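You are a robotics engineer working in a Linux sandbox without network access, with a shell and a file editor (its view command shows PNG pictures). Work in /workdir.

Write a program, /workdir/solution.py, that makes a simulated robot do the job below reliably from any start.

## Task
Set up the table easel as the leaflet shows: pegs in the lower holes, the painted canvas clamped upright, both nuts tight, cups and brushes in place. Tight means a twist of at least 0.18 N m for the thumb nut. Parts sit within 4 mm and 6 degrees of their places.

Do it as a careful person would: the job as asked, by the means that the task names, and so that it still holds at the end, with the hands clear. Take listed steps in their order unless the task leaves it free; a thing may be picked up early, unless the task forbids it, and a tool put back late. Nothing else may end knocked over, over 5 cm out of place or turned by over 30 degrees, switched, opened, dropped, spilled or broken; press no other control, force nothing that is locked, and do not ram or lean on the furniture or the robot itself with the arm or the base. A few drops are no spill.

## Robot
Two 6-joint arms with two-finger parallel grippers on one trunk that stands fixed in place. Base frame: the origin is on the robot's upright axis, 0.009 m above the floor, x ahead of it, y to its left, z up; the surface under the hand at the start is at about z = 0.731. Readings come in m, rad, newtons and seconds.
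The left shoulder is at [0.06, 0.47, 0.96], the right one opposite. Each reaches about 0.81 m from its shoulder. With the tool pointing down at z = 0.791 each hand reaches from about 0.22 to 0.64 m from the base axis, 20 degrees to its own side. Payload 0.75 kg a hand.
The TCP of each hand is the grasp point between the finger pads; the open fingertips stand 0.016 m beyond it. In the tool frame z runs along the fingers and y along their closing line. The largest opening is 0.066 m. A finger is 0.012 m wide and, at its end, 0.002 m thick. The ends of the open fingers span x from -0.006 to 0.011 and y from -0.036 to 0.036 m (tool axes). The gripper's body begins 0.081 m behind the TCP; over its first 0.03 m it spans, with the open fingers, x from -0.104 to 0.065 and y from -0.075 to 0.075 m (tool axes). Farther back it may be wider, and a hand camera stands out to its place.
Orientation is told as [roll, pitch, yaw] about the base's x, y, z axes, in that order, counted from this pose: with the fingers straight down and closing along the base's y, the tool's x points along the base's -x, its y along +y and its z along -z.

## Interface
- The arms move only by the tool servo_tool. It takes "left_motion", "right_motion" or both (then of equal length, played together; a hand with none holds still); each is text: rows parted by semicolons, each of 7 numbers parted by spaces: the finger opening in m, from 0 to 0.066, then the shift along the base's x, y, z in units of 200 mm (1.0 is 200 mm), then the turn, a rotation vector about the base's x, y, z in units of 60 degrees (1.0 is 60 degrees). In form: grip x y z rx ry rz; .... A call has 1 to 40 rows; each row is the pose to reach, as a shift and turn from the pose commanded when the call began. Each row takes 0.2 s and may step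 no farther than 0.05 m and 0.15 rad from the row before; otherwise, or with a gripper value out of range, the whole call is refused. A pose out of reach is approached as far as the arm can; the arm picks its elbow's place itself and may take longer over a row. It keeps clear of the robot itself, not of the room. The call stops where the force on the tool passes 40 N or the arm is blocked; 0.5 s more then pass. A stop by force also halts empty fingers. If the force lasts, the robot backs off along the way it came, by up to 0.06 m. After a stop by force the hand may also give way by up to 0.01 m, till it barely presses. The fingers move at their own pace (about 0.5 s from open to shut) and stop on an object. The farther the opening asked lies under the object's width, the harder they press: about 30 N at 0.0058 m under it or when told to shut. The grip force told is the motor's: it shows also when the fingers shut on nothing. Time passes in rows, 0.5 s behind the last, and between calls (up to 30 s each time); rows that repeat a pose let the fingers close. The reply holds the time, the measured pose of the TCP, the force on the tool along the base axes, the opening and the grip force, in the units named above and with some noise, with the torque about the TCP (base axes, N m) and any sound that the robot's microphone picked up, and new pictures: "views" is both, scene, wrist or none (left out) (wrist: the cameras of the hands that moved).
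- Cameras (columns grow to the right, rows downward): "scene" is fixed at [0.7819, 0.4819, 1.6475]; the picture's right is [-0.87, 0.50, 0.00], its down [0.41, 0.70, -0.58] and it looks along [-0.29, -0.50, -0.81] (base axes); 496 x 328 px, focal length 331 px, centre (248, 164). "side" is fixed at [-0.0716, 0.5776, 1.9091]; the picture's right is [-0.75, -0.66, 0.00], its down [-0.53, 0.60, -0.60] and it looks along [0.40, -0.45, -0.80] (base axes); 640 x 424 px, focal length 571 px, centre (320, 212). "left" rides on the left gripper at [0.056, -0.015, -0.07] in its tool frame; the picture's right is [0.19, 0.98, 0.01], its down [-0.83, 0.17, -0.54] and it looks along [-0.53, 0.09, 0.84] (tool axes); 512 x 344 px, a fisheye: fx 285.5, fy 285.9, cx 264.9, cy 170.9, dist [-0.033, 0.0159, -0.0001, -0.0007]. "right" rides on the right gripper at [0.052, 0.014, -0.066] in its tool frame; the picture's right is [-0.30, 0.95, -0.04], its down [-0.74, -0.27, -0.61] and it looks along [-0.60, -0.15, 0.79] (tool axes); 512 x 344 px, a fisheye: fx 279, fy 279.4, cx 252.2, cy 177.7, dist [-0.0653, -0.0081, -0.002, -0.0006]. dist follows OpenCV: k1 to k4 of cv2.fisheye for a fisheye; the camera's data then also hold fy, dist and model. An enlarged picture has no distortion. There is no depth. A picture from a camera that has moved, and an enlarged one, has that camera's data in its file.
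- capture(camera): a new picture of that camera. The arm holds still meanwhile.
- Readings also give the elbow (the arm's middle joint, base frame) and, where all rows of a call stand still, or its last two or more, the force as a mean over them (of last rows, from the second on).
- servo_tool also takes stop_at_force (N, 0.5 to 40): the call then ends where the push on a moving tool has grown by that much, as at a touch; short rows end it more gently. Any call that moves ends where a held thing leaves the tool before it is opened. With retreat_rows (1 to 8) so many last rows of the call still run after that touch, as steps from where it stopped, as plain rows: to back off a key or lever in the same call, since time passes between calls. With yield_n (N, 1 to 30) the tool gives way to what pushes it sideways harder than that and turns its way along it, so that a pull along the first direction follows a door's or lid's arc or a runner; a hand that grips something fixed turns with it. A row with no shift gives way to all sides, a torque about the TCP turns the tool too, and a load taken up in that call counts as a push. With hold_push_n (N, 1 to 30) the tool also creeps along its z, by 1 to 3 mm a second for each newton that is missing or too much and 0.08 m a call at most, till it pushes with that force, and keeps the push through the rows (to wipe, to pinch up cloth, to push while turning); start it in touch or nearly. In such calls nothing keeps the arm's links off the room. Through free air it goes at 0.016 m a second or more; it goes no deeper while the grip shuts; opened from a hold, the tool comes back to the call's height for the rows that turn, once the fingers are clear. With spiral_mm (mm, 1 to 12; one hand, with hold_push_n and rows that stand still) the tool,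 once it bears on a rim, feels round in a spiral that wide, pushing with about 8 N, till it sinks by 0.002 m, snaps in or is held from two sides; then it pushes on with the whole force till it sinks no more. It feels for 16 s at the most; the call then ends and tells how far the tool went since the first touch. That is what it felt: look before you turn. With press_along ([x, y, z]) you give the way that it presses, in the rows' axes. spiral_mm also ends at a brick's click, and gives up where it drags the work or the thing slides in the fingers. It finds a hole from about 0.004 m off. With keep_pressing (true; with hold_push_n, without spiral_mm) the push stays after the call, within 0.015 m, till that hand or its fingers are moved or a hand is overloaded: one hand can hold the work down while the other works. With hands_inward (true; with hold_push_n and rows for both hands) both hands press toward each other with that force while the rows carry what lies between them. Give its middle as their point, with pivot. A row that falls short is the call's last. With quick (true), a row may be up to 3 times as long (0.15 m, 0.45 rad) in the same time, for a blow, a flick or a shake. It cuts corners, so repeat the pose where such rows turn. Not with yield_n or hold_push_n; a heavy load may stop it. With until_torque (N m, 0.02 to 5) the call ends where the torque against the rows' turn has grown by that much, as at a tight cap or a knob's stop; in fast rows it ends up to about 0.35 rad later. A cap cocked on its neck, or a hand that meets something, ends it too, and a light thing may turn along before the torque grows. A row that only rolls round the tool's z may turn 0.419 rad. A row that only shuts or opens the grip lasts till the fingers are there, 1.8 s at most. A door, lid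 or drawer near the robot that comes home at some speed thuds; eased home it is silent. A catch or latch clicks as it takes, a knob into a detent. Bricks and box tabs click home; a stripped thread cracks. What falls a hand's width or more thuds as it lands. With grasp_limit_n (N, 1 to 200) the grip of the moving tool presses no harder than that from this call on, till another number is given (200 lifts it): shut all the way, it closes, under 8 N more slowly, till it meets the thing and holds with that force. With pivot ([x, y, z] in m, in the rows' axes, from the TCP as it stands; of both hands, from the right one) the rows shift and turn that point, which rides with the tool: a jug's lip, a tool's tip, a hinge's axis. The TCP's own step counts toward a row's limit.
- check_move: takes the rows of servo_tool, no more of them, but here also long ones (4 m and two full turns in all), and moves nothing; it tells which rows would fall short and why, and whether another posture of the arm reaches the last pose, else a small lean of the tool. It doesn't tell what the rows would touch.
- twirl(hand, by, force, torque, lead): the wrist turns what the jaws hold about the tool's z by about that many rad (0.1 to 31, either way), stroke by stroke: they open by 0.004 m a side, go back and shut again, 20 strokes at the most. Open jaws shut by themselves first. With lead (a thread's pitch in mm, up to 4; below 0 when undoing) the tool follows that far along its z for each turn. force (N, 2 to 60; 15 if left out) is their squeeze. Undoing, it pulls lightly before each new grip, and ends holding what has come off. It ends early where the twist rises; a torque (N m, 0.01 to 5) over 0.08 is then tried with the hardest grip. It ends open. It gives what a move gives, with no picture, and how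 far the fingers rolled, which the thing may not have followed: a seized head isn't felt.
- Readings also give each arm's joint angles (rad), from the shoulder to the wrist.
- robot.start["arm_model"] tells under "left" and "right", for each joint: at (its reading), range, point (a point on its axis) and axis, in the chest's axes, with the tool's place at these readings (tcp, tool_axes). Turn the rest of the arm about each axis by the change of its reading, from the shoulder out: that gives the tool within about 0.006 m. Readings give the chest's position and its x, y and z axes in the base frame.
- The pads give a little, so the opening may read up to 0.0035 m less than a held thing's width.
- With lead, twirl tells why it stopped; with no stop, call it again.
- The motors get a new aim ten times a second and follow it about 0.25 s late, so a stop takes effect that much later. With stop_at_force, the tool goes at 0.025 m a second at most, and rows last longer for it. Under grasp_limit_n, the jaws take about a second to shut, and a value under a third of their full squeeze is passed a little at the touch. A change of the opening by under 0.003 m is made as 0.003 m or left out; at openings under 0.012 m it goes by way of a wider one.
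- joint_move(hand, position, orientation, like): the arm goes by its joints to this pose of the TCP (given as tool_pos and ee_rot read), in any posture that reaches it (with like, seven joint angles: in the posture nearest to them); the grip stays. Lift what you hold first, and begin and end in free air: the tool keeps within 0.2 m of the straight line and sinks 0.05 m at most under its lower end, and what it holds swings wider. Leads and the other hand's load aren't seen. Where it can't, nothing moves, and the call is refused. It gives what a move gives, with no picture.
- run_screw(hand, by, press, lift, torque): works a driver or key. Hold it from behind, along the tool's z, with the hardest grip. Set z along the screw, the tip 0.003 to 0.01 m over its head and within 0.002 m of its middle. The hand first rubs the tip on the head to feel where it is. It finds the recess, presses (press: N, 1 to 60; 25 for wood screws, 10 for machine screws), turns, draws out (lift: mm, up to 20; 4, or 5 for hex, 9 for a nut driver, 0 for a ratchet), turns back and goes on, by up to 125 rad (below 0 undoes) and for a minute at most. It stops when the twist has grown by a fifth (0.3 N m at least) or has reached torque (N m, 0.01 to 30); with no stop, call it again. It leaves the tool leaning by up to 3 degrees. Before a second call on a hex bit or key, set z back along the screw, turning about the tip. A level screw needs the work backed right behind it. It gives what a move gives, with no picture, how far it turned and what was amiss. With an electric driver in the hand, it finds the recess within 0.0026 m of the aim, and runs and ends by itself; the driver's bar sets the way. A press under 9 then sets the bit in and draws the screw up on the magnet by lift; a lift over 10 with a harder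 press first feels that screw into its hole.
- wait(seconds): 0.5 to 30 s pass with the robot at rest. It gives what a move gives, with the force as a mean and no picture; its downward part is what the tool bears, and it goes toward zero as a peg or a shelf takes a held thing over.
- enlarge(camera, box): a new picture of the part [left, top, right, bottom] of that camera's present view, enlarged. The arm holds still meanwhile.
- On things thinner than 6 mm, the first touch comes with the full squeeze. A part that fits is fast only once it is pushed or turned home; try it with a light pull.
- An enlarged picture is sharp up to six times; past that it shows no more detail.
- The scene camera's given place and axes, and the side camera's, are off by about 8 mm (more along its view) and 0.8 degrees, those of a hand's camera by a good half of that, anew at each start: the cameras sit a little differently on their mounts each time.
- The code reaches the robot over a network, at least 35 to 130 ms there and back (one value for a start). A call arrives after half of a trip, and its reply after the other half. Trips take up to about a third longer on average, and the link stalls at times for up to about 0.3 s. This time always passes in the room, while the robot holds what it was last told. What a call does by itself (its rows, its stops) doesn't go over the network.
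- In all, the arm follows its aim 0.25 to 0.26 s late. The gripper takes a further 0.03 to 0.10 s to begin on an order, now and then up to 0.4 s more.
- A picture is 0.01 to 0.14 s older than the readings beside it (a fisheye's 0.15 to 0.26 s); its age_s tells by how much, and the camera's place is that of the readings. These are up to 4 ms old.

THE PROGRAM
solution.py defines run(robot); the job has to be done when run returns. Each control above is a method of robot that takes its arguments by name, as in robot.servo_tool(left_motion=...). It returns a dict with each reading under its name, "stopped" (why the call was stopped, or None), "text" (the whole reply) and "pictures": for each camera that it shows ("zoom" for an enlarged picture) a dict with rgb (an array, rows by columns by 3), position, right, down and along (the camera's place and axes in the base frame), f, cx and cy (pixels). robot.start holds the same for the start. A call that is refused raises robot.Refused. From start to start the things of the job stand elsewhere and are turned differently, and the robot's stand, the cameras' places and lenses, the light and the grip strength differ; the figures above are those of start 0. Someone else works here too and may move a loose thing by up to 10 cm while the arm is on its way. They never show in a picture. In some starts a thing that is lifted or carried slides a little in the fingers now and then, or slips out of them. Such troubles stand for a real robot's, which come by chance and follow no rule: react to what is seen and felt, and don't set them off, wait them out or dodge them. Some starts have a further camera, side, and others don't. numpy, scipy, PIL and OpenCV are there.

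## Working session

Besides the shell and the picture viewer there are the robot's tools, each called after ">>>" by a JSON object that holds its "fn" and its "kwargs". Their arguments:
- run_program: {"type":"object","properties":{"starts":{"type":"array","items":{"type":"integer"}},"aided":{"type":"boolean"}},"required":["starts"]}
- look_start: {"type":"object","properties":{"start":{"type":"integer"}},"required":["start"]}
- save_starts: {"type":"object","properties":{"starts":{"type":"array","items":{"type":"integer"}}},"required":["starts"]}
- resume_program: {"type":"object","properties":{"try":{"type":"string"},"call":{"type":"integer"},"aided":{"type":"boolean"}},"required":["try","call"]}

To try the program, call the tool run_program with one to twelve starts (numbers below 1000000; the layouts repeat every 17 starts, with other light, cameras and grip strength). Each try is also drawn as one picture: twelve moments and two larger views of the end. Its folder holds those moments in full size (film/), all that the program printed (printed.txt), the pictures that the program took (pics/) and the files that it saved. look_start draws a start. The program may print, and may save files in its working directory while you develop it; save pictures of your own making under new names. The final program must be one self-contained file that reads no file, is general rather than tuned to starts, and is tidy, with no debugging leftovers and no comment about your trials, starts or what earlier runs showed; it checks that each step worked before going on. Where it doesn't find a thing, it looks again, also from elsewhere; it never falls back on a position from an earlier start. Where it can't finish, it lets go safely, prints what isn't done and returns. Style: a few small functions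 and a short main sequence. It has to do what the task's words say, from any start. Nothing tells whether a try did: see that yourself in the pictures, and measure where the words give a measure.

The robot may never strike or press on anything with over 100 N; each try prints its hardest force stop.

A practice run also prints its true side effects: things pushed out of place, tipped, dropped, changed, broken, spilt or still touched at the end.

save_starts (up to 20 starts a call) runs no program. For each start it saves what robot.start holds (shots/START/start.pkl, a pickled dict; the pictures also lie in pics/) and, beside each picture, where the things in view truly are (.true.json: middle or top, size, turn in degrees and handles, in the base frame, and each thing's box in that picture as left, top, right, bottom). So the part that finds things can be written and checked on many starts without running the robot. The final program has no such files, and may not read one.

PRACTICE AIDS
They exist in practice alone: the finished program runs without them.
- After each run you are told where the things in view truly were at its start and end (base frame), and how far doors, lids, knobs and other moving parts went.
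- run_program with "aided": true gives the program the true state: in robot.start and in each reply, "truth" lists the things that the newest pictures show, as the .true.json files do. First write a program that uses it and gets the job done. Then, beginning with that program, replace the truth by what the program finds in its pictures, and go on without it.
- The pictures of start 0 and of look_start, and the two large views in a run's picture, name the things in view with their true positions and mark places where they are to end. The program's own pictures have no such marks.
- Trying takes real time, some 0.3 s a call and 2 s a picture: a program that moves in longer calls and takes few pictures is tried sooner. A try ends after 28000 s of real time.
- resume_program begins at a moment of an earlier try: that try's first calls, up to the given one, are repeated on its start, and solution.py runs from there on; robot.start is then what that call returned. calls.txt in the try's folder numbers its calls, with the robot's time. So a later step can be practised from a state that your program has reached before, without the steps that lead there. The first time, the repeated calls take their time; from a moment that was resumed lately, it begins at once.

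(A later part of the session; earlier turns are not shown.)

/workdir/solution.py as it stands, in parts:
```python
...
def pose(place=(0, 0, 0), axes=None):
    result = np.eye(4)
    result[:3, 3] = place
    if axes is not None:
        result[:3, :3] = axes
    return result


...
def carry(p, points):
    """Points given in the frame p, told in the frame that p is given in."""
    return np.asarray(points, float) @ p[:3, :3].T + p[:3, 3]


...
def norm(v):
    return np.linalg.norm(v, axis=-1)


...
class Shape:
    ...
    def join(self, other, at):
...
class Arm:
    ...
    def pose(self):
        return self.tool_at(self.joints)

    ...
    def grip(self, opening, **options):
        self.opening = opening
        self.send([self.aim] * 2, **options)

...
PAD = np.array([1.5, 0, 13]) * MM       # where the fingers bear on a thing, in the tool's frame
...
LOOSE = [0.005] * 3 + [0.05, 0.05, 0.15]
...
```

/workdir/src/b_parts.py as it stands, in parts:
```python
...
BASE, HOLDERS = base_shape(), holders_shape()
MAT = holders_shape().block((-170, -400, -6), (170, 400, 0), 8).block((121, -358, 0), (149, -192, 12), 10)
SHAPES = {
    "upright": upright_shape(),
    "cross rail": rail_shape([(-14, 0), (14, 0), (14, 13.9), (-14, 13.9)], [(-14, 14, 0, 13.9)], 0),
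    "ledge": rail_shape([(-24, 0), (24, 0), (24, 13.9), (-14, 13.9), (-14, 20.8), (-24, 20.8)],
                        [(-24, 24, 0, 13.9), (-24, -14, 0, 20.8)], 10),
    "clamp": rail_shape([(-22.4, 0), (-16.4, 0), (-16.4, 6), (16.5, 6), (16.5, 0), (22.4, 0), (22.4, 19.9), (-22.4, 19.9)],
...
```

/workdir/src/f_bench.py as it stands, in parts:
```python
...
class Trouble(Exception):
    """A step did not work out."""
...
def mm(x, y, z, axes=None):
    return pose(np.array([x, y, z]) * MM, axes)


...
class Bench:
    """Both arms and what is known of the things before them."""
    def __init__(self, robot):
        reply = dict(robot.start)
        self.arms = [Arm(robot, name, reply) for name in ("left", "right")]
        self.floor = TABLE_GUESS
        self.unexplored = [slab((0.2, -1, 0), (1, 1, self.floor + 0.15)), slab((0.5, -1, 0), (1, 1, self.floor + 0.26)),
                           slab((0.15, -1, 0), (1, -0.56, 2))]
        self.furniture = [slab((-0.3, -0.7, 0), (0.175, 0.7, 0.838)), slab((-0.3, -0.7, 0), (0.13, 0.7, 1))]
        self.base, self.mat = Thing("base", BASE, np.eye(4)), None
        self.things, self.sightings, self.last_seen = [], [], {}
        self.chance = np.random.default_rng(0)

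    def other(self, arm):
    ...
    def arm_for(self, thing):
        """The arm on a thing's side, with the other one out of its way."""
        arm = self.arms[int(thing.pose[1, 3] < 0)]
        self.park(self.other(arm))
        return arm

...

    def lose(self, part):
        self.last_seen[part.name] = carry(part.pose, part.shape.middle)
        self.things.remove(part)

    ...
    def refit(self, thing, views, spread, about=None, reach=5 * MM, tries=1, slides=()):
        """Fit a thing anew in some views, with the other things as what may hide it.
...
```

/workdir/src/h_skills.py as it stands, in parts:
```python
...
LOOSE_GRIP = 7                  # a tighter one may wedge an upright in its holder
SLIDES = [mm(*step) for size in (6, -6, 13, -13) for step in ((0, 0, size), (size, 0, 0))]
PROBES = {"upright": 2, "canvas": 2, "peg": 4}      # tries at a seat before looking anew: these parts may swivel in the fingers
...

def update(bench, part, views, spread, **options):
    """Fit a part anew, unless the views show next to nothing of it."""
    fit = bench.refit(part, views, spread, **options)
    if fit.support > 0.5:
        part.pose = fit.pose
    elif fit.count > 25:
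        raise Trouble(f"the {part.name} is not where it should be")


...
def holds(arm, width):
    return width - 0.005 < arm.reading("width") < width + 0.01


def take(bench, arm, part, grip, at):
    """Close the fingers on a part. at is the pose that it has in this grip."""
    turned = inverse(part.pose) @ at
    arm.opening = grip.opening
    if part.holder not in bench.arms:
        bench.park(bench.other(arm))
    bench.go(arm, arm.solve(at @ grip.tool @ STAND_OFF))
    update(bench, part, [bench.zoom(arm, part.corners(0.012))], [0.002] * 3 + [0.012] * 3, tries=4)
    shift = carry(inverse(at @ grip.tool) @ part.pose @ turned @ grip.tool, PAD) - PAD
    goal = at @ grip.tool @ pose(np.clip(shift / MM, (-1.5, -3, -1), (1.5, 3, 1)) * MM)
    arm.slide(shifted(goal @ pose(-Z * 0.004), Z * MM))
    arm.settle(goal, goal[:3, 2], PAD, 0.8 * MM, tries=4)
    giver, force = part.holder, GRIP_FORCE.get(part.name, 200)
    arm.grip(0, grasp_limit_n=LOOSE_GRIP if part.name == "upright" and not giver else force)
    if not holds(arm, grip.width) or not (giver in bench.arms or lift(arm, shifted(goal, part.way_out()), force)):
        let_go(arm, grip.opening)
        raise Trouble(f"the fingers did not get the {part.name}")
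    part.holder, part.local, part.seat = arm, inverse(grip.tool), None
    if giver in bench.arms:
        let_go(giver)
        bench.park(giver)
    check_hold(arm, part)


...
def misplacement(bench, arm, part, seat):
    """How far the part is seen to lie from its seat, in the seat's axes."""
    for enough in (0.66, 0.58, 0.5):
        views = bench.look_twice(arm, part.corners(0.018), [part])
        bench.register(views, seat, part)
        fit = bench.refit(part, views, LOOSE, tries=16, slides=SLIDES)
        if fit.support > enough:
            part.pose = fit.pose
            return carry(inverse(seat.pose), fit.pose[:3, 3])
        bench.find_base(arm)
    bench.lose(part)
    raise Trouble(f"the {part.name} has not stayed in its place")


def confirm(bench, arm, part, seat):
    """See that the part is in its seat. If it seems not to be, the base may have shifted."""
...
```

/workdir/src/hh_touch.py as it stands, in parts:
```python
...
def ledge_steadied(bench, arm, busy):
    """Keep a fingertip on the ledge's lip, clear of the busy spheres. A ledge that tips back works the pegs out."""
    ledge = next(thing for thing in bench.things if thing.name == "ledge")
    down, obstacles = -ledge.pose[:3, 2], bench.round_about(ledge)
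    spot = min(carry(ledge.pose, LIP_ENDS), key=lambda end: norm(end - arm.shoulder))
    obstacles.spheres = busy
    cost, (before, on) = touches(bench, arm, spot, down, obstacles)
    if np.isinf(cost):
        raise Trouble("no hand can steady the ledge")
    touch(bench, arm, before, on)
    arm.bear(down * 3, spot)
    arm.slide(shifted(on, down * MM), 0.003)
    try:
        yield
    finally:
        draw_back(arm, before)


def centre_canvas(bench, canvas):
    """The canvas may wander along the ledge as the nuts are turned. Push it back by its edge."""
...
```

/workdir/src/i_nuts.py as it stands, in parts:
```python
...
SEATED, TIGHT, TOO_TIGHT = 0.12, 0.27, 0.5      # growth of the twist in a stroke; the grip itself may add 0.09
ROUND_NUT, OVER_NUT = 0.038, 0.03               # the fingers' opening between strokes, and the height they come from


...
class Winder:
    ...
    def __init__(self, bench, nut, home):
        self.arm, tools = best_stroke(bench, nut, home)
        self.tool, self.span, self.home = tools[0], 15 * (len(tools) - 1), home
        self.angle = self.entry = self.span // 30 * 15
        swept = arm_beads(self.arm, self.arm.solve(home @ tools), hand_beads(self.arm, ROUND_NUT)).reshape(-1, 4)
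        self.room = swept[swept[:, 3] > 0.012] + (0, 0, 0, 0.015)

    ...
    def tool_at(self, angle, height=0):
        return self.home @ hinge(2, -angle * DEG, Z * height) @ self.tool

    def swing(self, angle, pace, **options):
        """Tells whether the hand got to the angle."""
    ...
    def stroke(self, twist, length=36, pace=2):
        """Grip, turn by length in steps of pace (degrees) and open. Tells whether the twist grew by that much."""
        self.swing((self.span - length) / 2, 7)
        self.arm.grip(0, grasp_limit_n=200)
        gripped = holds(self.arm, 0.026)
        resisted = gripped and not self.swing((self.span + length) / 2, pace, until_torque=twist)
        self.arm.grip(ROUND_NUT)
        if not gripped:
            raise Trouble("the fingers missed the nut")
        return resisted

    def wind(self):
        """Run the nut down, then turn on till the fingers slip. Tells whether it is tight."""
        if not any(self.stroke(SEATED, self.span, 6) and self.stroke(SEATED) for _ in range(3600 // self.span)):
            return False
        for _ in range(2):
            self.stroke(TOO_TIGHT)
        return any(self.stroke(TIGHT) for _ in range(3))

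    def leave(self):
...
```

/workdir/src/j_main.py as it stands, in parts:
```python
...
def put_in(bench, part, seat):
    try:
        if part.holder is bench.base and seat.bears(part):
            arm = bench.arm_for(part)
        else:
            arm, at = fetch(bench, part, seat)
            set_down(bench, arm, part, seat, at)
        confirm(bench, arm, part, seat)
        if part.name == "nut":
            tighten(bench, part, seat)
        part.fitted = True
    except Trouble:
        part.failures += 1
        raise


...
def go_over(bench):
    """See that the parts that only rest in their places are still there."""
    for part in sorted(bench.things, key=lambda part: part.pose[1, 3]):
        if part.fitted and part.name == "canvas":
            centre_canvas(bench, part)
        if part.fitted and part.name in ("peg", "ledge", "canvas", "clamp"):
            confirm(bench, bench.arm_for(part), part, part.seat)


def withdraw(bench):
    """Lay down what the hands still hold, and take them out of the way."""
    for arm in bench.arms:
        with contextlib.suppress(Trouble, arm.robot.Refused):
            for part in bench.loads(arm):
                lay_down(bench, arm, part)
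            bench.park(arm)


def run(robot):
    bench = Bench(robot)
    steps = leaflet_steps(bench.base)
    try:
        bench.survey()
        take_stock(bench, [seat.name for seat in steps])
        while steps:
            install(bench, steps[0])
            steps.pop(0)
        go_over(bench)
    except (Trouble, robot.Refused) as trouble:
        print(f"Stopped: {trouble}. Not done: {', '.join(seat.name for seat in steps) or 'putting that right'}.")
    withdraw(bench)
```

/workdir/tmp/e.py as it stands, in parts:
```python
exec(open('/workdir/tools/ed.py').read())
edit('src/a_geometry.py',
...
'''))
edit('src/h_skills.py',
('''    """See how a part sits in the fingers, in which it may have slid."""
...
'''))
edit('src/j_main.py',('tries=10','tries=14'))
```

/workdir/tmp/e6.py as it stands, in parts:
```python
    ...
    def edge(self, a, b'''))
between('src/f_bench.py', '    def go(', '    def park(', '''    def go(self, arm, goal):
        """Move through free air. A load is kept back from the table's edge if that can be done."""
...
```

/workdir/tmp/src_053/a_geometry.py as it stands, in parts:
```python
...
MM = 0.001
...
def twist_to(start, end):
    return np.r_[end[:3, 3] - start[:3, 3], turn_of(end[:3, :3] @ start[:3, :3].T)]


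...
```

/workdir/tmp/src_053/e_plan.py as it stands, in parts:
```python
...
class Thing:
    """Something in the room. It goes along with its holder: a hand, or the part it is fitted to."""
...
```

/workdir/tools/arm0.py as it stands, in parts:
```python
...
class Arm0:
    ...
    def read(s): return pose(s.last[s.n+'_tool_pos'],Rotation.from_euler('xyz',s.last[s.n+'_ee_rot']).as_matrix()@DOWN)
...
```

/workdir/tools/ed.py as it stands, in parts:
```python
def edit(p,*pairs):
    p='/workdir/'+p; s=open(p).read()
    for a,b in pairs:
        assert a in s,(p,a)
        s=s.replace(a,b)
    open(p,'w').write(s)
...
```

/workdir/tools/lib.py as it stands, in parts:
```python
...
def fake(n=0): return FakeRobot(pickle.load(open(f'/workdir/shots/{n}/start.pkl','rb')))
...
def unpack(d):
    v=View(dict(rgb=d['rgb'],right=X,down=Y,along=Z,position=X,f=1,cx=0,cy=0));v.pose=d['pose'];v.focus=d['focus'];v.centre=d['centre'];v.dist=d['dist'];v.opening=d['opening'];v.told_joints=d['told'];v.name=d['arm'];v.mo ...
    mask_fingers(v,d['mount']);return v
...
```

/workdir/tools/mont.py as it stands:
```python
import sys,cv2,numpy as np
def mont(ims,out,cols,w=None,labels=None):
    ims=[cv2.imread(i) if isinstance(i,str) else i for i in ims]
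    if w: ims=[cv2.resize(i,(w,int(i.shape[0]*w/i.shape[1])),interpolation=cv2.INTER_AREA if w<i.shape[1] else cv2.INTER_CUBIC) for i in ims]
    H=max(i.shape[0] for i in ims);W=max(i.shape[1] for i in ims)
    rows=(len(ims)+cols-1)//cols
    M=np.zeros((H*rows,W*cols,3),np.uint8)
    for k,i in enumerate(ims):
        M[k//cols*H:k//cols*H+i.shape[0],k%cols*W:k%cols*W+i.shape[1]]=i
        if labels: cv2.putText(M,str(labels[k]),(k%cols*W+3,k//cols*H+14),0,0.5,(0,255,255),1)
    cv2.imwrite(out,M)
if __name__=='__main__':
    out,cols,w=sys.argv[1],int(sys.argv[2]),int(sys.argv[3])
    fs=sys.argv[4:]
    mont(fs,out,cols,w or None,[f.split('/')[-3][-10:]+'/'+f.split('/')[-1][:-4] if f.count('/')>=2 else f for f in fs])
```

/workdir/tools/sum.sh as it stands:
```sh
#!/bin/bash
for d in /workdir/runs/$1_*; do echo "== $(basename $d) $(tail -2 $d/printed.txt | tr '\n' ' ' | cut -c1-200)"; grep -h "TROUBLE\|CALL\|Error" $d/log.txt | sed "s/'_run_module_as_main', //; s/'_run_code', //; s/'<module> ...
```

```bash
cd /workdir; cat > tmp/u2.py <<'E'
exec(open('/workdir/tools/lib.py').read())
def redo(D):
    b=Bench(fake(0)); b.mat=Thing('mat',MAT,D['mat']); b.things=[Thing(n,BASE if n=='base' else SHAPES[n],p) for n,p in D['things']]
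    th=Thing(D['name'],SHAPES[D['name']],D['pose']); V=[]
    for d in D['views']:
        v=unpack(d); v.free=d['free']; v.cast=d['cast']; v.doubt=d['doubt']; V.append(v)
    return b.refit(th,V,*D['a'],**D['k'])
if __name__=='__main__':
  for f in sorted(glob.glob('runs/059_*/fit*.pkl'))+sorted(glob.glob('runs/053_*/fit00*.pkl')):
    D=pickle.load(open(f,'rb'))
    if D['name']!='upright' or ('053' in f and D['tag']!='take'): continue
    R=[]
    for bl in (.4,.6):
        SHAPES['upright'].blunt=bl*MM; R.append(redo(D))
    print(f[5:-4],D['tag'][:6],round(R[0].support,2),round(R[1].support,2),(twist_to(R[0].pose,R[1].pose)[:3]/MM).round(1),flush=True)
E
timeout 550 python tmp/u2.py | paste - - 
```

```text
059_start69/fit001 update 0.83 0.87 [0. 0. 0.]	059_start69/fit003 update 0.79 0.85 [0. 0. 0.]
059_start69/fit005 mispla 0.87 0.91 [0. 0. 0.]	059_start69/fit006 take 0.41 0.67 [ 0.1 -0.7  0.1]
059_start69/fit007 take 0.46 0.72 [0. 0. 0.]	059_start69/fit008 take 0.44 0.66 [0. 0. 0.]
059_start69/fit009 take 0.6 0.79 [0. 0. 0.]	059_start69/fit010 update 0.66 0.89 [ 0.9 -0.6  0.1]
059_start69/fit012 mispla 0.77 0.86 [ 0.3 -0.8 -2.4]	059_start73/fit001 take 0.64 0.83 [0. 0. 0.]
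059_start73/fit002 update 0.56 0.79 [ 0.  -0.1  0. ]	059_start73/fit004 update 0.72 0.87 [ 0.1 -0.1  0. ]
059_start73/fit006 mispla 0.89 0.89 [-0.4  0.3  1.2]	059_start73/fit007 update 0.92 0.96 [0. 0. 0.]
059_start73/fit009 mispla 0.82 0.79 [ 0.4  0.4 -0.1]	059_start74/fit001 take 0.6 0.6 [0. 0. 0.]
059_start74/fit002 update 0.83 0.93 [0. 0. 0.]	059_start74/fit004 mispla 0.84 0.93 [0. 0. 0.]
059_start74/fit005 update 0.87 0.95 [0. 0. 0.]	059_start74/fit007 mispla 0.8 0.75 [  0.4   0.1 -11.7]
059_start74/fit008 mispla 0.78 0.89 [ 0.6 -0.1 -0.9]	059_start75/fit001 update 0.76 0.95 [-0.1  0.3 -0.5]
059_start75/fit003 update 0.79 0.9 [0. 0. 0.]	059_start75/fit005 mispla 0.69 0.77 [0. 0. 0.]
059_start75/fit006 mispla 0.82 0.86 [0. 0. 0.]	059_start75/fit007 update 0.66 0.89 [-0.   0.3  0.1]
059_start75/fit009 mispla 0.84 0.87 [0. 0. 0.]	059_start77/fit001 update 0.83 0.92 [0. 0. 0.]
059_start77/fit003 mispla 0.81 0.89 [0. 0. 0.]	059_start77/fit004 take 0.57 0.84 [ 0.  -2.  -0.6]
059_start77/fit005 update 0.76 0.79 [0. 0. 0.]	059_start77/fit007 mispla 0.84 0.88 [0. 0. 0.]
059_start79/fit001 take 0.56 0.56 [0. 0. 0.]	059_start79/fit002 update 0.92 0.95 [-0.2  0.1 -0.4]
059_start79/fit004 mispla 0.85 0.89 [0. 0. 0.]	059_start79/fit005 take 0.51 0.75 [ 0.4 -0.7  0. ]
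059_start79/fit006 take 0.51 0.9 [0. 0. 0.]	059_start79/fit007 update 0.78 0.84 [0. 0. 0.]
059_start79/fit009 mispla 0.85 0.89 [0. 0. 0.]	059_start80/fit001 update 0.79 0.9 [0. 0. 0.]
059_start80/fit003 mispla 0.84 0.87 [0. 0. 0.]	059_start80/fit004 update 0.85 0.93 [0. 0. 0.]
059_start80/fit006 mispla 0.9 0.97 [-0.2 -0.4 -0.3]	059_start82/fit001 update 0.74 0.84 [0.  0.1 0.1]
059_start82/fit003 mispla 0.85 0.89 [-0.6  0.   0.8]	059_start82/fit004 update 0.78 0.95 [0. 0. 0.]
059_start82/fit005 line_u 0.61 0.71 [0. 0. 0.]	059_start82/fit006 mispla 0.89 0.92 [0. 0. 0.]
053_start54/fit001 take 0.61 0.61 [0. 0. 0.]	053_start54/fit006 take 0.46 0.76 [0. 0. 0.]
053_start54/fit007 take 0.55 0.89 [0. 0. 0.]	053_start55/fit001 take 0.23 0.63 [0. 0. 0.]
053_start59/fit001 take 0.48 0.59 [0. 0. 0.]	053_start59/fit002 take 0.55 0.73 [0. 0. 0.]
053_start64/fit001 take 0.58 0.75 [0. 0. 0.]	
```

```bash
cd /workdir; cp -r src tmp/src_059; cat > tmp/e1.py <<'E'
exec(open('tools/ed.py').read())
edit('src/h_skills.py',
('SLIDES = [mm(*step) for size in (6, -6, 13, -13) for step in ((0, 0, size), (size, 0, 0))]',
 'SIDEWAYS = [mm(size, 0, 0) for size in (6, -6, 13, -13)]\nSLIDES = SIDEWAYS + [mm(0, 0, size) for size in (6, -6, 13, -13)]'),
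('''def update(bench, part, views, spread, **options):
    """Fit a part anew, unless the views show next to nothing of it."""''',
'''def update(bench, part, views, spread, passable=1, **options):
    """Fit a part anew. It stays as it was known if the views show next to nothing of it, or give a passable fit only."""'''),
('elif fit.count > 25:', 'elif fit.count > 25 and fit.merit < passable:'),
('[0.002] * 3 + [0.012] * 3, tries=4)', '[0.002] * 3 + [0.012] * 3, passable=0.44, tries=4)'),
('fit = bench.refit(part, views, LOOSE, tries=16, slides=SLIDES)', 'fit = bench.refit(part, views, LOOSE, tries=16, slides=SIDEWAYS if part.fitted else SLIDES)'),
)
edit('src/f_bench.py',
('''    def lose(self, part):''', '''    def fitted(self, name):
        return next(thing for thing in self.things if thing.name == name and thing.fitted)

    def lose(self, part):'''),
('''        self.chance = np.random.default_rng(0)
''', '''        self.chance, self.mishaps = np.random.default_rng(0), (Trouble, robot.Refused)
'''))
edit('src/hh_touch.py',
('next(thing for thing in bench.things if thing.name == "ledge")', 'bench.fitted("ledge")'))
edit('src/j_main.py',
('''    except Trouble:
        part.failures''', '''    except bench.mishaps:
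        part.failures'''),
('''        except Trouble:
            recover''', '''        except bench.mishaps:
            recover'''),
('''    for part in sorted(bench.things, key=lambda part: part.pose[1, 3]):
        if part.fitted and part.name == "canvas":
            centre_canvas(bench, part)
        if part.fitted and part.name in ("peg", "ledge", "canvas", "clamp"):
            confirm(bench, bench.arm_for(part), part, part.seat)
''', '''    centre_canvas(bench, bench.fitted("canvas"))
    for part in map(bench.fitted, ("canvas", "ledge", "clamp")):
        confirm(bench, bench.arm_for(part), part, part.seat)
'''),
('that only rest in their places are still there', 'that only rest on the pegs are still in their places'),
('contextlib.suppress(Trouble, arm.robot.Refused)', 'contextlib.suppress(*bench.mishaps)'),
('''    except (Trouble, robot.Refused) as trouble:
        print(f"Stopped: {trouble}. Not done: {', '.join(seat.name for seat in steps) or 'putting that right'}.")
    withdraw(bench)''', '''    except bench.mishaps as trouble:
        print(f"Stopped: {trouble}.", *(f"Not done: {seat.name}." for seat in steps))
    finally:
        withdraw(bench)'''))
edit('src/i_nuts.py',
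('''        gripped = holds(self.arm, 0.026)
        resisted = gripped and not self.swing((self.span + length) / 2, pace, until_torque=twist)
        self.arm.grip(ROUND_NUT)
        if not gripped:
            raise Trouble("the fingers missed the nut")
        return resisted
''', '''        resisted = holds(self.arm, NUT_WIDTH) and not self.swing((self.span + length) / 2, pace, until_torque=twist)
        gripped = holds(self.arm, NUT_WIDTH)
        self.drift = norm(carry(self.arm.pose, PAD) - carry(self.tool_at(self.angle), PAD))
        self.arm.grip(ROUND_NUT)
        if not gripped:
            raise Trouble("the fingers lost the nut")
        return resisted
'''),
('''        """Run the nut down, then turn on till the fingers slip. Tells whether it is tight."""''',
 '''        """Run the nut down, then turn on till the fingers slip or the easel turns along. Tells whether it is tight."""'''),
('''        for _ in range(2):
            self.stroke(TOO_TIGHT)
        return any(self.stroke(TIGHT) for _ in range(3))
''', '''        for _ in range(2):
            self.stroke(TOO_TIGHT)
        return any(self.drift > 6 * MM or self.stroke(TIGHT) for _ in range(4))
'''),
('''        self.angle = self.entry = self.span // 30 * 15
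''', '''        self.angle = self.entry = self.span // 30 * 15
        self.drift = 0          # how far the nut has drawn the hand aside
'''),
('''ROUND_NUT, OVER_NUT = 0.038, 0.03               # the fingers' opening between strokes, and the height they come from
''', '''NUT_WIDTH, ROUND_NUT = 0.026, 0.038             # the fingers' opening in a stroke and between strokes
OVER_NUT = 0.03                                 # the height that they come from
'''))
E
python tmp/e1.py; tools/full.sh; python -m pyflakes solution.py 2>/dev/null | head
```

```text
2451 lines
```

>>> {"fn": "run_program", "kwargs": {"starts": [87,88,89,93,95,98,100,101]}}

```text
start 87: the program ran to its end; ended at 2722 s after 1494 calls; force stops 0; side effects: none; picture: runs/060_start87/film.png
truly, at the start (base frame, m): easel base middle [0.408, 0.069, 0.767], turned -87.0 degrees; easel upright middle [0.566, 0.175, 0.854], turned 94.0 degrees; rest peg middle [0.553, -0.152, 0.753], turned -166.0 degrees; easel upright middle [0.576, 0.035, 0.854], turned -89.0 degrees; rest peg middle [0.312, -0.053, 0.753], turned 40.0 degrees; cross rail middle [0.257, 0.412, 0.743], turned -89.0 degrees; picture ledge middle [0.383, 0.35, 0.747], turned 87.0 degrees; top clamp middle [0.476, 0.368, 0.746], turned 81.0 degrees; head rail middle [0.576, 0.388, 0.742], turned 62.0 degrees; painted canvas middle [0.601, -0.199, 0.786], turned 94.0 degrees; dipper cup middle [0.318, -0.275, 0.755], turned 47.0 degrees; dipper cup middle [0.355, -0.318, 0.755], turned 149.0 degrees; blue stencil brush middle [0.491, -0.295, 0.797], turned -172.0 degrees; green stencil brush middle [0.493, -0.167, 0.792], turned 110.0 degrees; yellow stencil brush middle [0.501, -0.205, 0.787],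 turned 105.0 degrees; thumb nut middle [0.587, -0.3, 0.744], turned -1.0 degrees
truly, at the end (base frame, m): easel base middle [0.408, 0.07, 0.767], turned -87.0 degrees; easel upright middle [0.421, 0.13, 0.877], turned 94.0 degrees; rest peg middle [0.408, 0.01, 0.819], turned 94.0 degrees; easel upright middle [0.427, 0.011, 0.877], turned -87.0 degrees; rest peg middle [0.401, 0.13, 0.819], turned -88.0 degrees; cross rail middle [0.411, 0.07, 0.802], turned -87.0 degrees; picture ledge middle [0.406, 0.07, 0.836], turned -87.0 degrees; top clamp middle [0.43, 0.072, 0.941], turned -87.0 degrees; head rail middle [0.444, 0.071, 0.975], turned -87.0 degrees; painted canvas middle [0.411, 0.07, 0.89], turned -87.0 degrees; dipper cup middle [0.366, 0.19, 0.763], turned 51.0 degrees; dipper cup middle [0.436, 0.194, 0.763], turned -155.0 degrees; blue stencil brush middle [0.461, -0.053, 0.805], turned -39.0 degrees; green stencil brush middle [0.415, -0.056, 0.8], turned -125.0 degrees; yellow stencil brush middle [0.369, -0.058, 0.795], turned 89.0 degrees; thumb nut middle [0.448, 0.012, 0.989], turned 4.0 degrees
fitted 16 [1494 t2722 cpu213] MB 835

start 88: the program ran to its end; ended at 2841 s after 1589 calls; force stops 0; side effects: none; picture: runs/060_start88/film.png
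truly, at the start (base frame, m): easel base middle [0.416, -0.03, 0.783], turned -93.0 degrees; easel upright middle [0.598, 0.081, 0.869], turned 85.0 degrees; rest peg middle [0.305, -0.033, 0.768], turned 102.0 degrees; easel upright middle [0.587, -0.059, 0.869], turned 85.0 degrees; rest peg middle [0.286, -0.228, 0.768], turned 96.0 degrees; cross rail middle [0.341, 0.265, 0.758], turned 66.0 degrees; picture ledge middle [0.445, 0.237, 0.762], turned 100.0 degrees; top clamp middle [0.533, 0.221, 0.761], turned 83.0 degrees; head rail middle [0.617, 0.339, 0.757], turned 154.0 degrees; painted canvas middle [0.578, -0.294, 0.801], turned 85.0 degrees; dipper cup middle [0.351, -0.268, 0.77], turned -24.0 degrees; dipper cup middle [0.42, -0.451, 0.764], turned -45.0 degrees; blue stencil brush middle [0.478, -0.286, 0.812], turned -66.0 degrees; green stencil brush middle [0.483, -0.221, 0.807], turned -146.0 degrees; yellow stencil brush middle [0.451, -0.36, 0.802], turned 47.0 degrees; thumb nut middle [0.414, -0.275, 0.759], turned -113.0 degrees
truly, at the end (base frame, m): easel base middle [0.413, -0.031, 0.783], turned -94.0 degrees; easel upright middle [0.433, 0.027, 0.892], turned 86.0 degrees; rest peg middle [0.413, 0.028, 0.834], turned 58.0 degrees; easel upright middle [0.425, -0.092, 0.892], turned 86.0 degrees; cross rail middle [0.416, -0.032, 0.818], turned -94.0 degrees; picture ledge middle [0.411, -0.031, 0.852], turned -94.0 degrees; top clamp middle [0.435, -0.033, 0.957], turned -94.0 degrees; head rail middle [0.447, -0.034, 0.991], turned 86.0 degrees; painted canvas middle [0.418, -0.028, 0.905], turned -94.0 degrees; dipper cup middle [0.386, 0.093, 0.778], turned -122.0 degrees; dipper cup middle [0.456, 0.088, 0.778], turned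 152.0 degrees; blue stencil brush middle [0.451, -0.16, 0.82], turned -50.0 degrees; green stencil brush middle [0.405, -0.157, 0.815], turned -23.0 degrees; yellow stencil brush middle [0.359, -0.154, 0.81], turned 63.0 degrees; thumb nut middle [0.445, -0.093, 1.004], turned -141.0 degrees; thumb nut middle [0.453, 0.026, 1.004], turned 85.0 degrees
Stopped: the canvas does not sit right.
fitted 16 [1589 t2841 cpu268] MB 584

start 89: the program ran to its end; ended at 2816 s after 1633 calls; force stops 0; side effects: none; picture: runs/060_start89/film.png
truly, at the start (base frame, m): easel base middle [0.417, 0.066, 0.782], turned -83.0 degrees; easel upright middle [0.565, 0.19, 0.868], turned 80.0 degrees; rest peg middle [0.324, -0.067, 0.768], turned -16.0 degrees; easel upright middle [0.586, 0.052, 0.868], turned 103.0 degrees; rest peg middle [0.464, -0.142, 0.768], turned -51.0 degrees; cross rail middle [0.275, 0.289, 0.758], turned -96.0 degrees; picture ledge middle [0.47, 0.36, 0.761], turned -69.0 degrees; top clamp middle [0.368, 0.324, 0.761], turned 86.0 degrees; head rail middle [0.581, 0.395, 0.757], turned -14.0 degrees; painted canvas middle [0.627, -0.21, 0.801], turned 95.0 degrees; dipper cup middle [0.45, -0.186, 0.77], turned -147.0 degrees; dipper cup middle [0.534, -0.34, 0.77], turned -142.0 degrees; blue stencil brush middle [0.526, -0.306, 0.811], turned 147.0 degrees; green stencil brush middle [0.526, -0.132, 0.806], turned 49.0 degrees; yellow stencil brush middle [0.508, -0.237, 0.801], turned 49.0 degrees; thumb nut middle [0.572, -0.212, 0.758], turned -111.0 degrees
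truly, at the end (base frame, m): easel base middle [0.418, 0.067, 0.782], turned -82.0 degrees; easel upright middle [0.426, 0.128, 0.891], turned 98.0 degrees; rest peg middle [0.407, 0.125, 0.834], turned -111.0 degrees; easel upright middle [0.442, 0.01, 0.891], turned 98.0 degrees; rest peg middle [0.423, 0.007, 0.834], turned 88.0 degrees; cross rail middle [0.421, 0.067, 0.817], turned -82.0 degrees; picture ledge middle [0.416, 0.067, 0.851], turned -82.0 degrees; top clamp middle [0.439, 0.07, 0.956], turned -82.0 degrees; head rail middle [0.453, 0.072, 0.99], turned -83.0 degrees; painted canvas middle [0.421, 0.068, 0.905], turned -83.0 degrees; dipper cup middle [0.367, 0.183, 0.778], turned 139.0 degrees; dipper cup middle [0.437, 0.192, 0.778], turned 46.0 degrees; blue stencil brush middle [0.48, -0.052, 0.819], turned -89.0 degrees; green stencil brush middle [0.435, -0.058, 0.814], turned 148.0 degrees; yellow stencil brush middle [0.389, -0.064, 0.809], turned 167.0 degrees; thumb nut middle [0.447, 0.131, 1.003], turned -142.0 degrees
fitted 16 [1633 t2816 cpu208] MB 772

start 93: the program ran to its end; ended at 4636 s after 2174 calls; force stops 0; side effects: none; picture: runs/060_start93/film.png
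truly, at the start (base frame, m): easel base middle [0.424, -0.158, 0.781], turned -72.0 degrees; easel upright middle [0.576, -0.032, 0.867], turned 87.0 degrees; rest peg middle [0.284, -0.07, 0.767], turned -51.0 degrees; easel upright middle [0.569, -0.172, 0.867], turned -96.0 degrees; rest peg middle [0.499, -0.415, 0.767], turned -54.0 degrees; cross rail middle [0.302, 0.176, 0.757], turned 86.0 degrees; picture ledge middle [0.425, 0.164, 0.76], turned 81.0 degrees; top clamp middle [0.517, 0.159, 0.76], turned -82.0 degrees; head rail middle [0.595, 0.209, 0.756], turned 132.0 degrees; painted canvas middle [0.568, -0.407, 0.8], turned 87.0 degrees; dipper cup middle [0.285, -0.118, 0.769], turned 32.0 degrees; dipper cup middle [0.367, -0.482, 0.769], turned -72.0 degrees; blue stencil brush middle [0.468, -0.402, 0.81], turned 85.0 degrees; green stencil brush middle [0.449, -0.33, 0.805], turned -77.0 degrees; yellow stencil brush middle [0.465, -0.467, 0.8], turned -9.0 degrees; thumb nut middle [0.285, -0.283, 0.757], turned -3.0 degrees
truly, at the end (base frame, m): easel base middle [0.342, -0.087, 0.781], turned -99.0 degrees; easel upright middle [0.482, -0.142, 0.757], turned -18.0 degrees; rest peg middle [0.168, -0.123, 0.053], turned -43.0 degrees; easel upright middle [0.543, -0.111, 0.766], turned 106.0 degrees; rest peg middle [0.499, -0.416, 0.767], turned -54.0 degrees; cross rail middle [0.342, -0.088, 0.817], turned -100.0 degrees; picture ledge middle [0.445, 0.17, 0.76], turned 73.0 degrees; top clamp middle [0.524, 0.173, 0.76], turned -84.0 degrees; head rail middle [0.597, 0.208, 0.756], turned 131.0 degrees; painted canvas middle [0.568, -0.408, 0.8], turned 87.0 degrees; dipper cup middle [0.242, -0.118, 0.763], turned 8.0 degrees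; dipper cup middle [0.367, -0.483, 0.769], turned -72.0 degrees; blue stencil brush middle [0.468, -0.403, 0.81], turned 85.0 degrees; green stencil brush middle [0.449, -0.331, 0.805], turned -77.0 degrees; yellow stencil brush middle [0.465, -0.468, 0.8], turned -9.0 degrees; thumb nut middle [0.286, -0.284, 0.757], turned -3.0 degrees
Stopped: the peg is not to be found. Not done: peg. Not done: peg. Not done: ledge. Not done: canvas. Not done: clamp. Not done: head rail. Not done: nut. Not done: nut. Not done: cup. Not done: cup. Not done: yellow brush. Not done: green brush. Not done: blue brush.
fitted 3 [2174 t4636 cpu1676] MB 551

start 95: the program ran to its end; ended at 2664 s after 1526 calls; force stops 0; side effects: none; picture: runs/060_start95/film.png
truly, at the start (base frame, m): easel base middle [0.416, -0.008, 0.771], turned -88.0 degrees; easel upright middle [0.581, 0.099, 0.857], turned -84.0 degrees; rest peg middle [0.493, -0.237, 0.757], turned 52.0 degrees; easel upright middle [0.569, -0.037, 0.857], turned 100.0 degrees; rest peg middle [0.306, -0.231, 0.751], turned -9.0 degrees; cross rail middle [0.305, 0.254, 0.747], turned -93.0 degrees; picture ledge middle [0.486, 0.246, 0.75], turned 110.0 degrees; top clamp middle [0.377, 0.248, 0.75], turned -93.0 degrees; head rail middle [0.561, 0.278, 0.746], turned 96.0 degrees; painted canvas middle [0.631, -0.273, 0.79], turned 96.0 degrees; dipper cup middle [0.444, -0.286, 0.759], turned -112.0 degrees; dipper cup middle [0.586, -0.357, 0.759], turned -108.0 degrees; blue stencil brush middle [0.539, -0.348, 0.8], turned 111.0 degrees; green stencil brush middle [0.527, -0.308, 0.795], turned 158.0 degrees; yellow stencil brush middle [0.525, -0.219, 0.79], turned 69.0 degrees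; thumb nut middle [0.325, -0.333, 0.745], turned -5.0 degrees
truly, at the end (base frame, m): easel base middle [0.415, -0.007, 0.771], turned -88.0 degrees; easel upright middle [0.428, 0.053, 0.881], turned -88.0 degrees; rest peg middle [0.409, 0.053, 0.823], turned -91.0 degrees; easel upright middle [0.434, -0.066, 0.881], turned 92.0 degrees; rest peg middle [0.415, -0.068, 0.823], turned 83.0 degrees; cross rail middle [0.418, -0.008, 0.806], turned -88.0 degrees; picture ledge middle [0.414, -0.007, 0.84], turned -87.0 degrees; top clamp middle [0.436, -0.007, 0.945], turned -87.0 degrees; head rail middle [0.449, -0.005, 0.979], turned 92.0 degrees; painted canvas middle [0.418, -0.007, 0.894], turned -86.0 degrees; dipper cup middle [0.375, 0.113, 0.767], turned -163.0 degrees; dipper cup middle [0.445, 0.116, 0.767], turned 69.0 degrees; blue stencil brush middle [0.467, -0.131, 0.808], turned 153.0 degrees; green stencil brush middle [0.421, -0.133, 0.803], turned -48.0 degrees; yellow stencil brush middle [0.375, -0.135, 0.798], turned -158.0 degrees; thumb nut middle [0.449, 0.053, 0.993], turned -112.0 degrees
fitted 16 [1526 t2664 cpu292] MB 600

start 98: the program ran to its end; ended at 2764 s after 1488 calls; force stops 0; side effects: none; picture: runs/060_start98/film.png
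truly, at the start (base frame, m): easel base middle [0.417, 0.055, 0.781], turned -87.0 degrees; easel upright middle [0.59, 0.172, 0.867], turned 95.0 degrees; rest peg middle [0.301, -0.315, 0.761], turned 178.0 degrees; easel upright middle [0.594, 0.032, 0.867], turned 92.0 degrees; rest peg middle [0.307, -0.031, 0.767], turned -35.0 degrees; cross rail middle [0.324, 0.426, 0.757], turned -109.0 degrees; picture ledge middle [0.39, 0.337, 0.76], turned -110.0 degrees; top clamp middle [0.49, 0.376, 0.76], turned -96.0 degrees; head rail middle [0.604, 0.392, 0.756], turned -89.0 degrees; painted canvas middle [0.611, -0.203, 0.8], turned 92.0 degrees; dipper cup middle [0.463, -0.169, 0.769], turned 134.0 degrees; dipper cup middle [0.455, -0.246, 0.769], turned -80.0 degrees; blue stencil brush middle [0.493, -0.252, 0.81], turned 154.0 degrees; green stencil brush middle [0.511, -0.206, 0.805], turned -156.0 degrees; yellow stencil brush middle [0.509, -0.141, 0.8], turned -44.0 degrees; thumb nut middle [0.552, -0.182, 0.757], turned -35.0 degrees
truly, at the end (base frame, m): easel base middle [0.418, 0.056, 0.781], turned -87.0 degrees; easel upright middle [0.432, 0.116, 0.891], turned 93.0 degrees; easel upright middle [0.438, -0.003, 0.891], turned 93.0 degrees; rest peg middle [0.412, 0.115, 0.833], turned -90.0 degrees; cross rail middle [0.421, 0.055, 0.816], turned -87.0 degrees; picture ledge middle [0.417, 0.055, 0.85], turned -87.0 degrees; top clamp middle [0.441, 0.057, 0.955], turned -87.0 degrees; head rail middle [0.454, 0.058, 0.989], turned -87.0 degrees; painted canvas middle [0.423, 0.054, 0.904], turned -87.0 degrees; dipper cup middle [0.377, 0.176, 0.777], turned 56.0 degrees; dipper cup middle [0.448, 0.179, 0.777], turned -128.0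 degrees; blue stencil brush middle [0.471, -0.068, 0.818], turned -83.0 degrees; green stencil brush middle [0.425, -0.07, 0.813], turned -21.0 degrees; yellow stencil brush middle [0.379, -0.072, 0.808], turned 70.0 degrees; thumb nut middle [0.459, -0.002, 1.003], turned -177.0 degrees; thumb nut middle [0.452, 0.117, 1.003], turned -98.0 degrees
fitted 16 [1488 t2764 cpu253] MB 825

start 100: the program ran to its end; ended at 2717 s after 1555 calls; force stops 0; side effects: none; picture: runs/060_start100/film.png
truly, at the start (base frame, m): easel base middle [0.428, -0.025, 0.783], turned -77.0 degrees; easel upright middle [0.6, 0.1, 0.869], turned 97.0 degrees; rest peg middle [0.336, -0.11, 0.768], turned -2.0 degrees; easel upright middle [0.613, -0.039, 0.869], turned 96.0 degrees; rest peg middle [0.357, -0.272, 0.768], turned 49.0 degrees; cross rail middle [0.291, 0.297, 0.758], turned -67.0 degrees; picture ledge middle [0.385, 0.238, 0.762], turned 94.0 degrees; top clamp middle [0.489, 0.256, 0.761], turned 122.0 degrees; head rail middle [0.592, 0.388, 0.757], turned 10.0 degrees; painted canvas middle [0.644, -0.272, 0.801], turned 95.0 degrees; dipper cup middle [0.316, -0.176, 0.768], turned -15.0 degrees; dipper cup middle [0.591, -0.321, 0.77], turned 102.0 degrees; blue stencil brush middle [0.55, -0.346, 0.812], turned -106.0 degrees; green stencil brush middle [0.519, -0.236, 0.807], turned -168.0 degrees; yellow stencil brush middle [0.544, -0.281, 0.802], turned -39.0 degrees; thumb nut middle [0.35, -0.435, 0.754], turned 18.0 degrees
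truly, at the end (base frame, m): easel base middle [0.427, -0.025, 0.783], turned -77.0 degrees; easel upright middle [0.43, 0.036, 0.892], turned 103.0 degrees; rest peg middle [0.411, 0.032, 0.834], turned -105.0 degrees; easel upright middle [0.456, -0.08, 0.892], turned 102.0 degrees; rest peg middle [0.437, -0.084, 0.834], turned 96.0 degrees; cross rail middle [0.43, -0.025, 0.818], turned 103.0 degrees; picture ledge middle [0.426, -0.025, 0.852], turned -77.0 degrees; top clamp middle [0.448, -0.02, 0.956], turned -77.0 degrees; head rail middle [0.461, -0.019, 0.991], turned -78.0 degrees; painted canvas middle [0.43, -0.024, 0.905], turned -77.0 degrees; dipper cup middle [0.366, 0.086, 0.778], turned -122.0 degrees; dipper cup middle [0.435, 0.101, 0.778], turned 9.0 degrees; blue stencil brush middle [0.5, -0.138, 0.82], turned 26.0 degrees; green stencil brush middle [0.455, -0.149, 0.815], turned -106.0 degrees; yellow stencil brush middle [0.41, -0.158, 0.81], turned -25.0 degrees; thumb nut middle [0.476, -0.076, 1.004], turned 134.0 degrees
fitted 16 [1555 t2717 cpu237] MB 518

start 101: the program ran to its end; ended at 1118 s after 713 calls; force stops 0; side effects: none; picture: runs/060_start101/film.png
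truly, at the start (base frame, m): easel base middle [0.415, -0.043, 0.785], turned -84.0 degrees; easel upright middle [0.587, 0.071, 0.871], turned 70.0 degrees; rest peg middle [0.585, -0.305, 0.771], turned -160.0 degrees; easel upright middle [0.576, -0.097, 0.871], turned 83.0 degrees; rest peg middle [0.259, -0.335, 0.771], turned -52.0 degrees; cross rail middle [0.366, 0.22, 0.761], turned 65.0 degrees; picture ledge middle [0.45, 0.255, 0.764], turned 79.0 degrees; top clamp middle [0.549, 0.227, 0.764], turned 86.0 degrees; head rail middle [0.633, 0.242, 0.76], turned -117.0 degrees; painted canvas middle [0.557, -0.331, 0.804], turned 83.0 degrees; dipper cup middle [0.37, -0.247, 0.773], turned -118.0 degrees; dipper cup middle [0.501, -0.359, 0.773], turned -139.0 degrees; blue stencil brush middle [0.459, -0.356, 0.814], turned -180.0 degrees; green stencil brush middle [0.47, -0.3, 0.809], turned 129.0 degrees; yellow stencil brush middle [0.459, -0.23, 0.804], turned 109.0 degrees; thumb nut middle [0.296, -0.055, 0.761], turned -112.0 degrees
truly, at the end (base frame, m): easel base middle [0.414, -0.043, 0.785], turned -84.0 degrees; easel upright middle [0.424, 0.018, 0.895], turned 96.0 degrees; rest peg middle [0.585, -0.304, 0.771], turned -160.0 degrees; easel upright middle [0.345, -0.289, 0.761], turned -177.0 degrees; rest peg middle [0.259, -0.335, 0.771], turned -52.0 degrees; cross rail middle [0.366, 0.22, 0.761], turned 65.0 degrees; picture ledge middle [0.45, 0.255, 0.764], turned 79.0 degrees; top clamp middle [0.549, 0.227, 0.764], turned 86.0 degrees; head rail middle [0.633, 0.243, 0.76], turned -117.0 degrees; painted canvas middle [0.556, -0.331, 0.804], turned 83.0 degrees; dipper cup middle [0.37, -0.247, 0.773], turned -118.0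 degrees; dipper cup middle [0.501, -0.359, 0.773], turned -139.0 degrees; blue stencil brush middle [0.458, -0.356, 0.814], turned -180.0 degrees; green stencil brush middle [0.47, -0.3, 0.809], turned 129.0 degrees; yellow stencil brush middle [0.456, -0.273, 0.772], turned -171.0 degrees; thumb nut middle [0.296, -0.055, 0.761], turned -112.0 degrees
Stopped: the upright sticks. Not done: upright. Not done: cross rail. Not done: peg. Not done: peg. Not done: ledge. Not done: canvas. Not done: clamp. Not done: head rail. Not done: nut. Not done: nut. Not done: cup. Not done: cup. Not done: yellow brush. Not done: green brush. Not done: blue brush.
fitted 1 [713 t1118 cpu144] MB 398
```

```bash
cd /workdir; tools/sum.sh 060 130 9 | cut -c1-130
```

```text
== 060_start100 fitted 16 [1555 t2717 cpu237] MB 518 
== 060_start101 Stopped: the upright sticks. Not done: upright. Not done: cross rail. Not done: peg. Not done: peg. Not done: ledg
  TROUBLE [268 t462 cpu87] (the upright sticks,) [put_in, set_down, run]
  TROUBLE [325 t529 cpu91] (the upright sticks,) [put_in, set_down, run]
  TROUBLE [353 t572 cpu95] (the upright sticks,) [put_in, set_down, run]
  TROUBLE [391 t623 cpu99] (the upright sticks,) [put_in, set_down, run]
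  TROUBLE [423 t670 cpu104] (the upright sticks,) [put_in, set_down, run]
  TROUBLE [452 t715 cpu108] (the upright sticks,) [put_in, set_down, run]
  TROUBLE [482 t761 cpu112] (the upright sticks,) [put_in, set_down, run]
  TROUBLE [509 t801 cpu116] (the upright sticks,) [put_in, set_down, run]
  TROUBLE [535 t841 cpu121] (the upright sticks,) [put_in, set_down, run]
== 060_start87 fitted 16 [1494 t2722 cpu213] MB 835 
== 060_start88 Stopped: the canvas does not sit right. fitted 16 [1589 t2841 cpu268] MB 584 
  TROUBLE [1106 t2009 cpu158] (the cup has gone,) [put_in, fetch, locate]
  TROUBLE [1588 t2838 cpu268] (the canvas does not sit right,) [go_over, confirm]
== 060_start89 fitted 16 [1633 t2816 cpu208] MB 772 
  TROUBLE [261 t497 cpu102] (the upright sticks,) [put_in, set_down, run]
  TROUBLE [290 t536 cpu103] (the upright sticks,) [put_in, set_down, run]
== 060_start93 Stopped: the peg is not to be found. Not done: peg. Not done: peg. Not done: ledge. Not done: canvas. Not done: cla
  TROUBLE [169 t328 cpu75] (the upright sticks,) [put_in, set_down, run]
CALL 423 servo_tool [stops so far: 1, stopped in row 15 (left hand): the arm was blocked (hand on something outside); the commande
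  TROUBLE [425 t680 cpu92] (the cross rail sticks,) [put_in, set_down, run]
  TROUBLE [434 t691 cpu96] (the base is not to be seen,) [put_in, set_down, line_up, find_base]
  TROUBLE [443 t703 cpu99] (the base is not to be seen,) [put_in, set_down, line_up, find_base]
  TROUBLE [453 t717 cpu149] (the left arm did not get through,) [put_in, set_down, line_up, go]
CALL 462 servo_tool [stops so far: 2, stopped in row 11 (left hand): the arm was blocked (hand on something outside); the commande
  TROUBLE [462 t772 cpu163] (the left arm did not get through,) [put_in, set_down, line_up, go]
CALL 468 servo_tool [heard: thud, thud, stops so far: 2]
== 060_start95 fitted 16 [1526 t2664 cpu292] MB 600 
  TROUBLE [243 t442 cpu88] (the upright sticks,) [put_in, set_down, run]
CALL 643 servo_tool [stopped in row 1 (left hand): the held thing left the tool; the commanded pose is now the measured one]
  TROUBLE [643 t1065 cpu137] (the clamp has slipped from the fingers,) [put_in, fetch, take, check_hold]
== 060_start98 fitted 16 [1488 t2764 cpu253] MB 825 
  TROUBLE [249 t468 cpu91] (the upright sticks,) [put_in, set_down, run]
```

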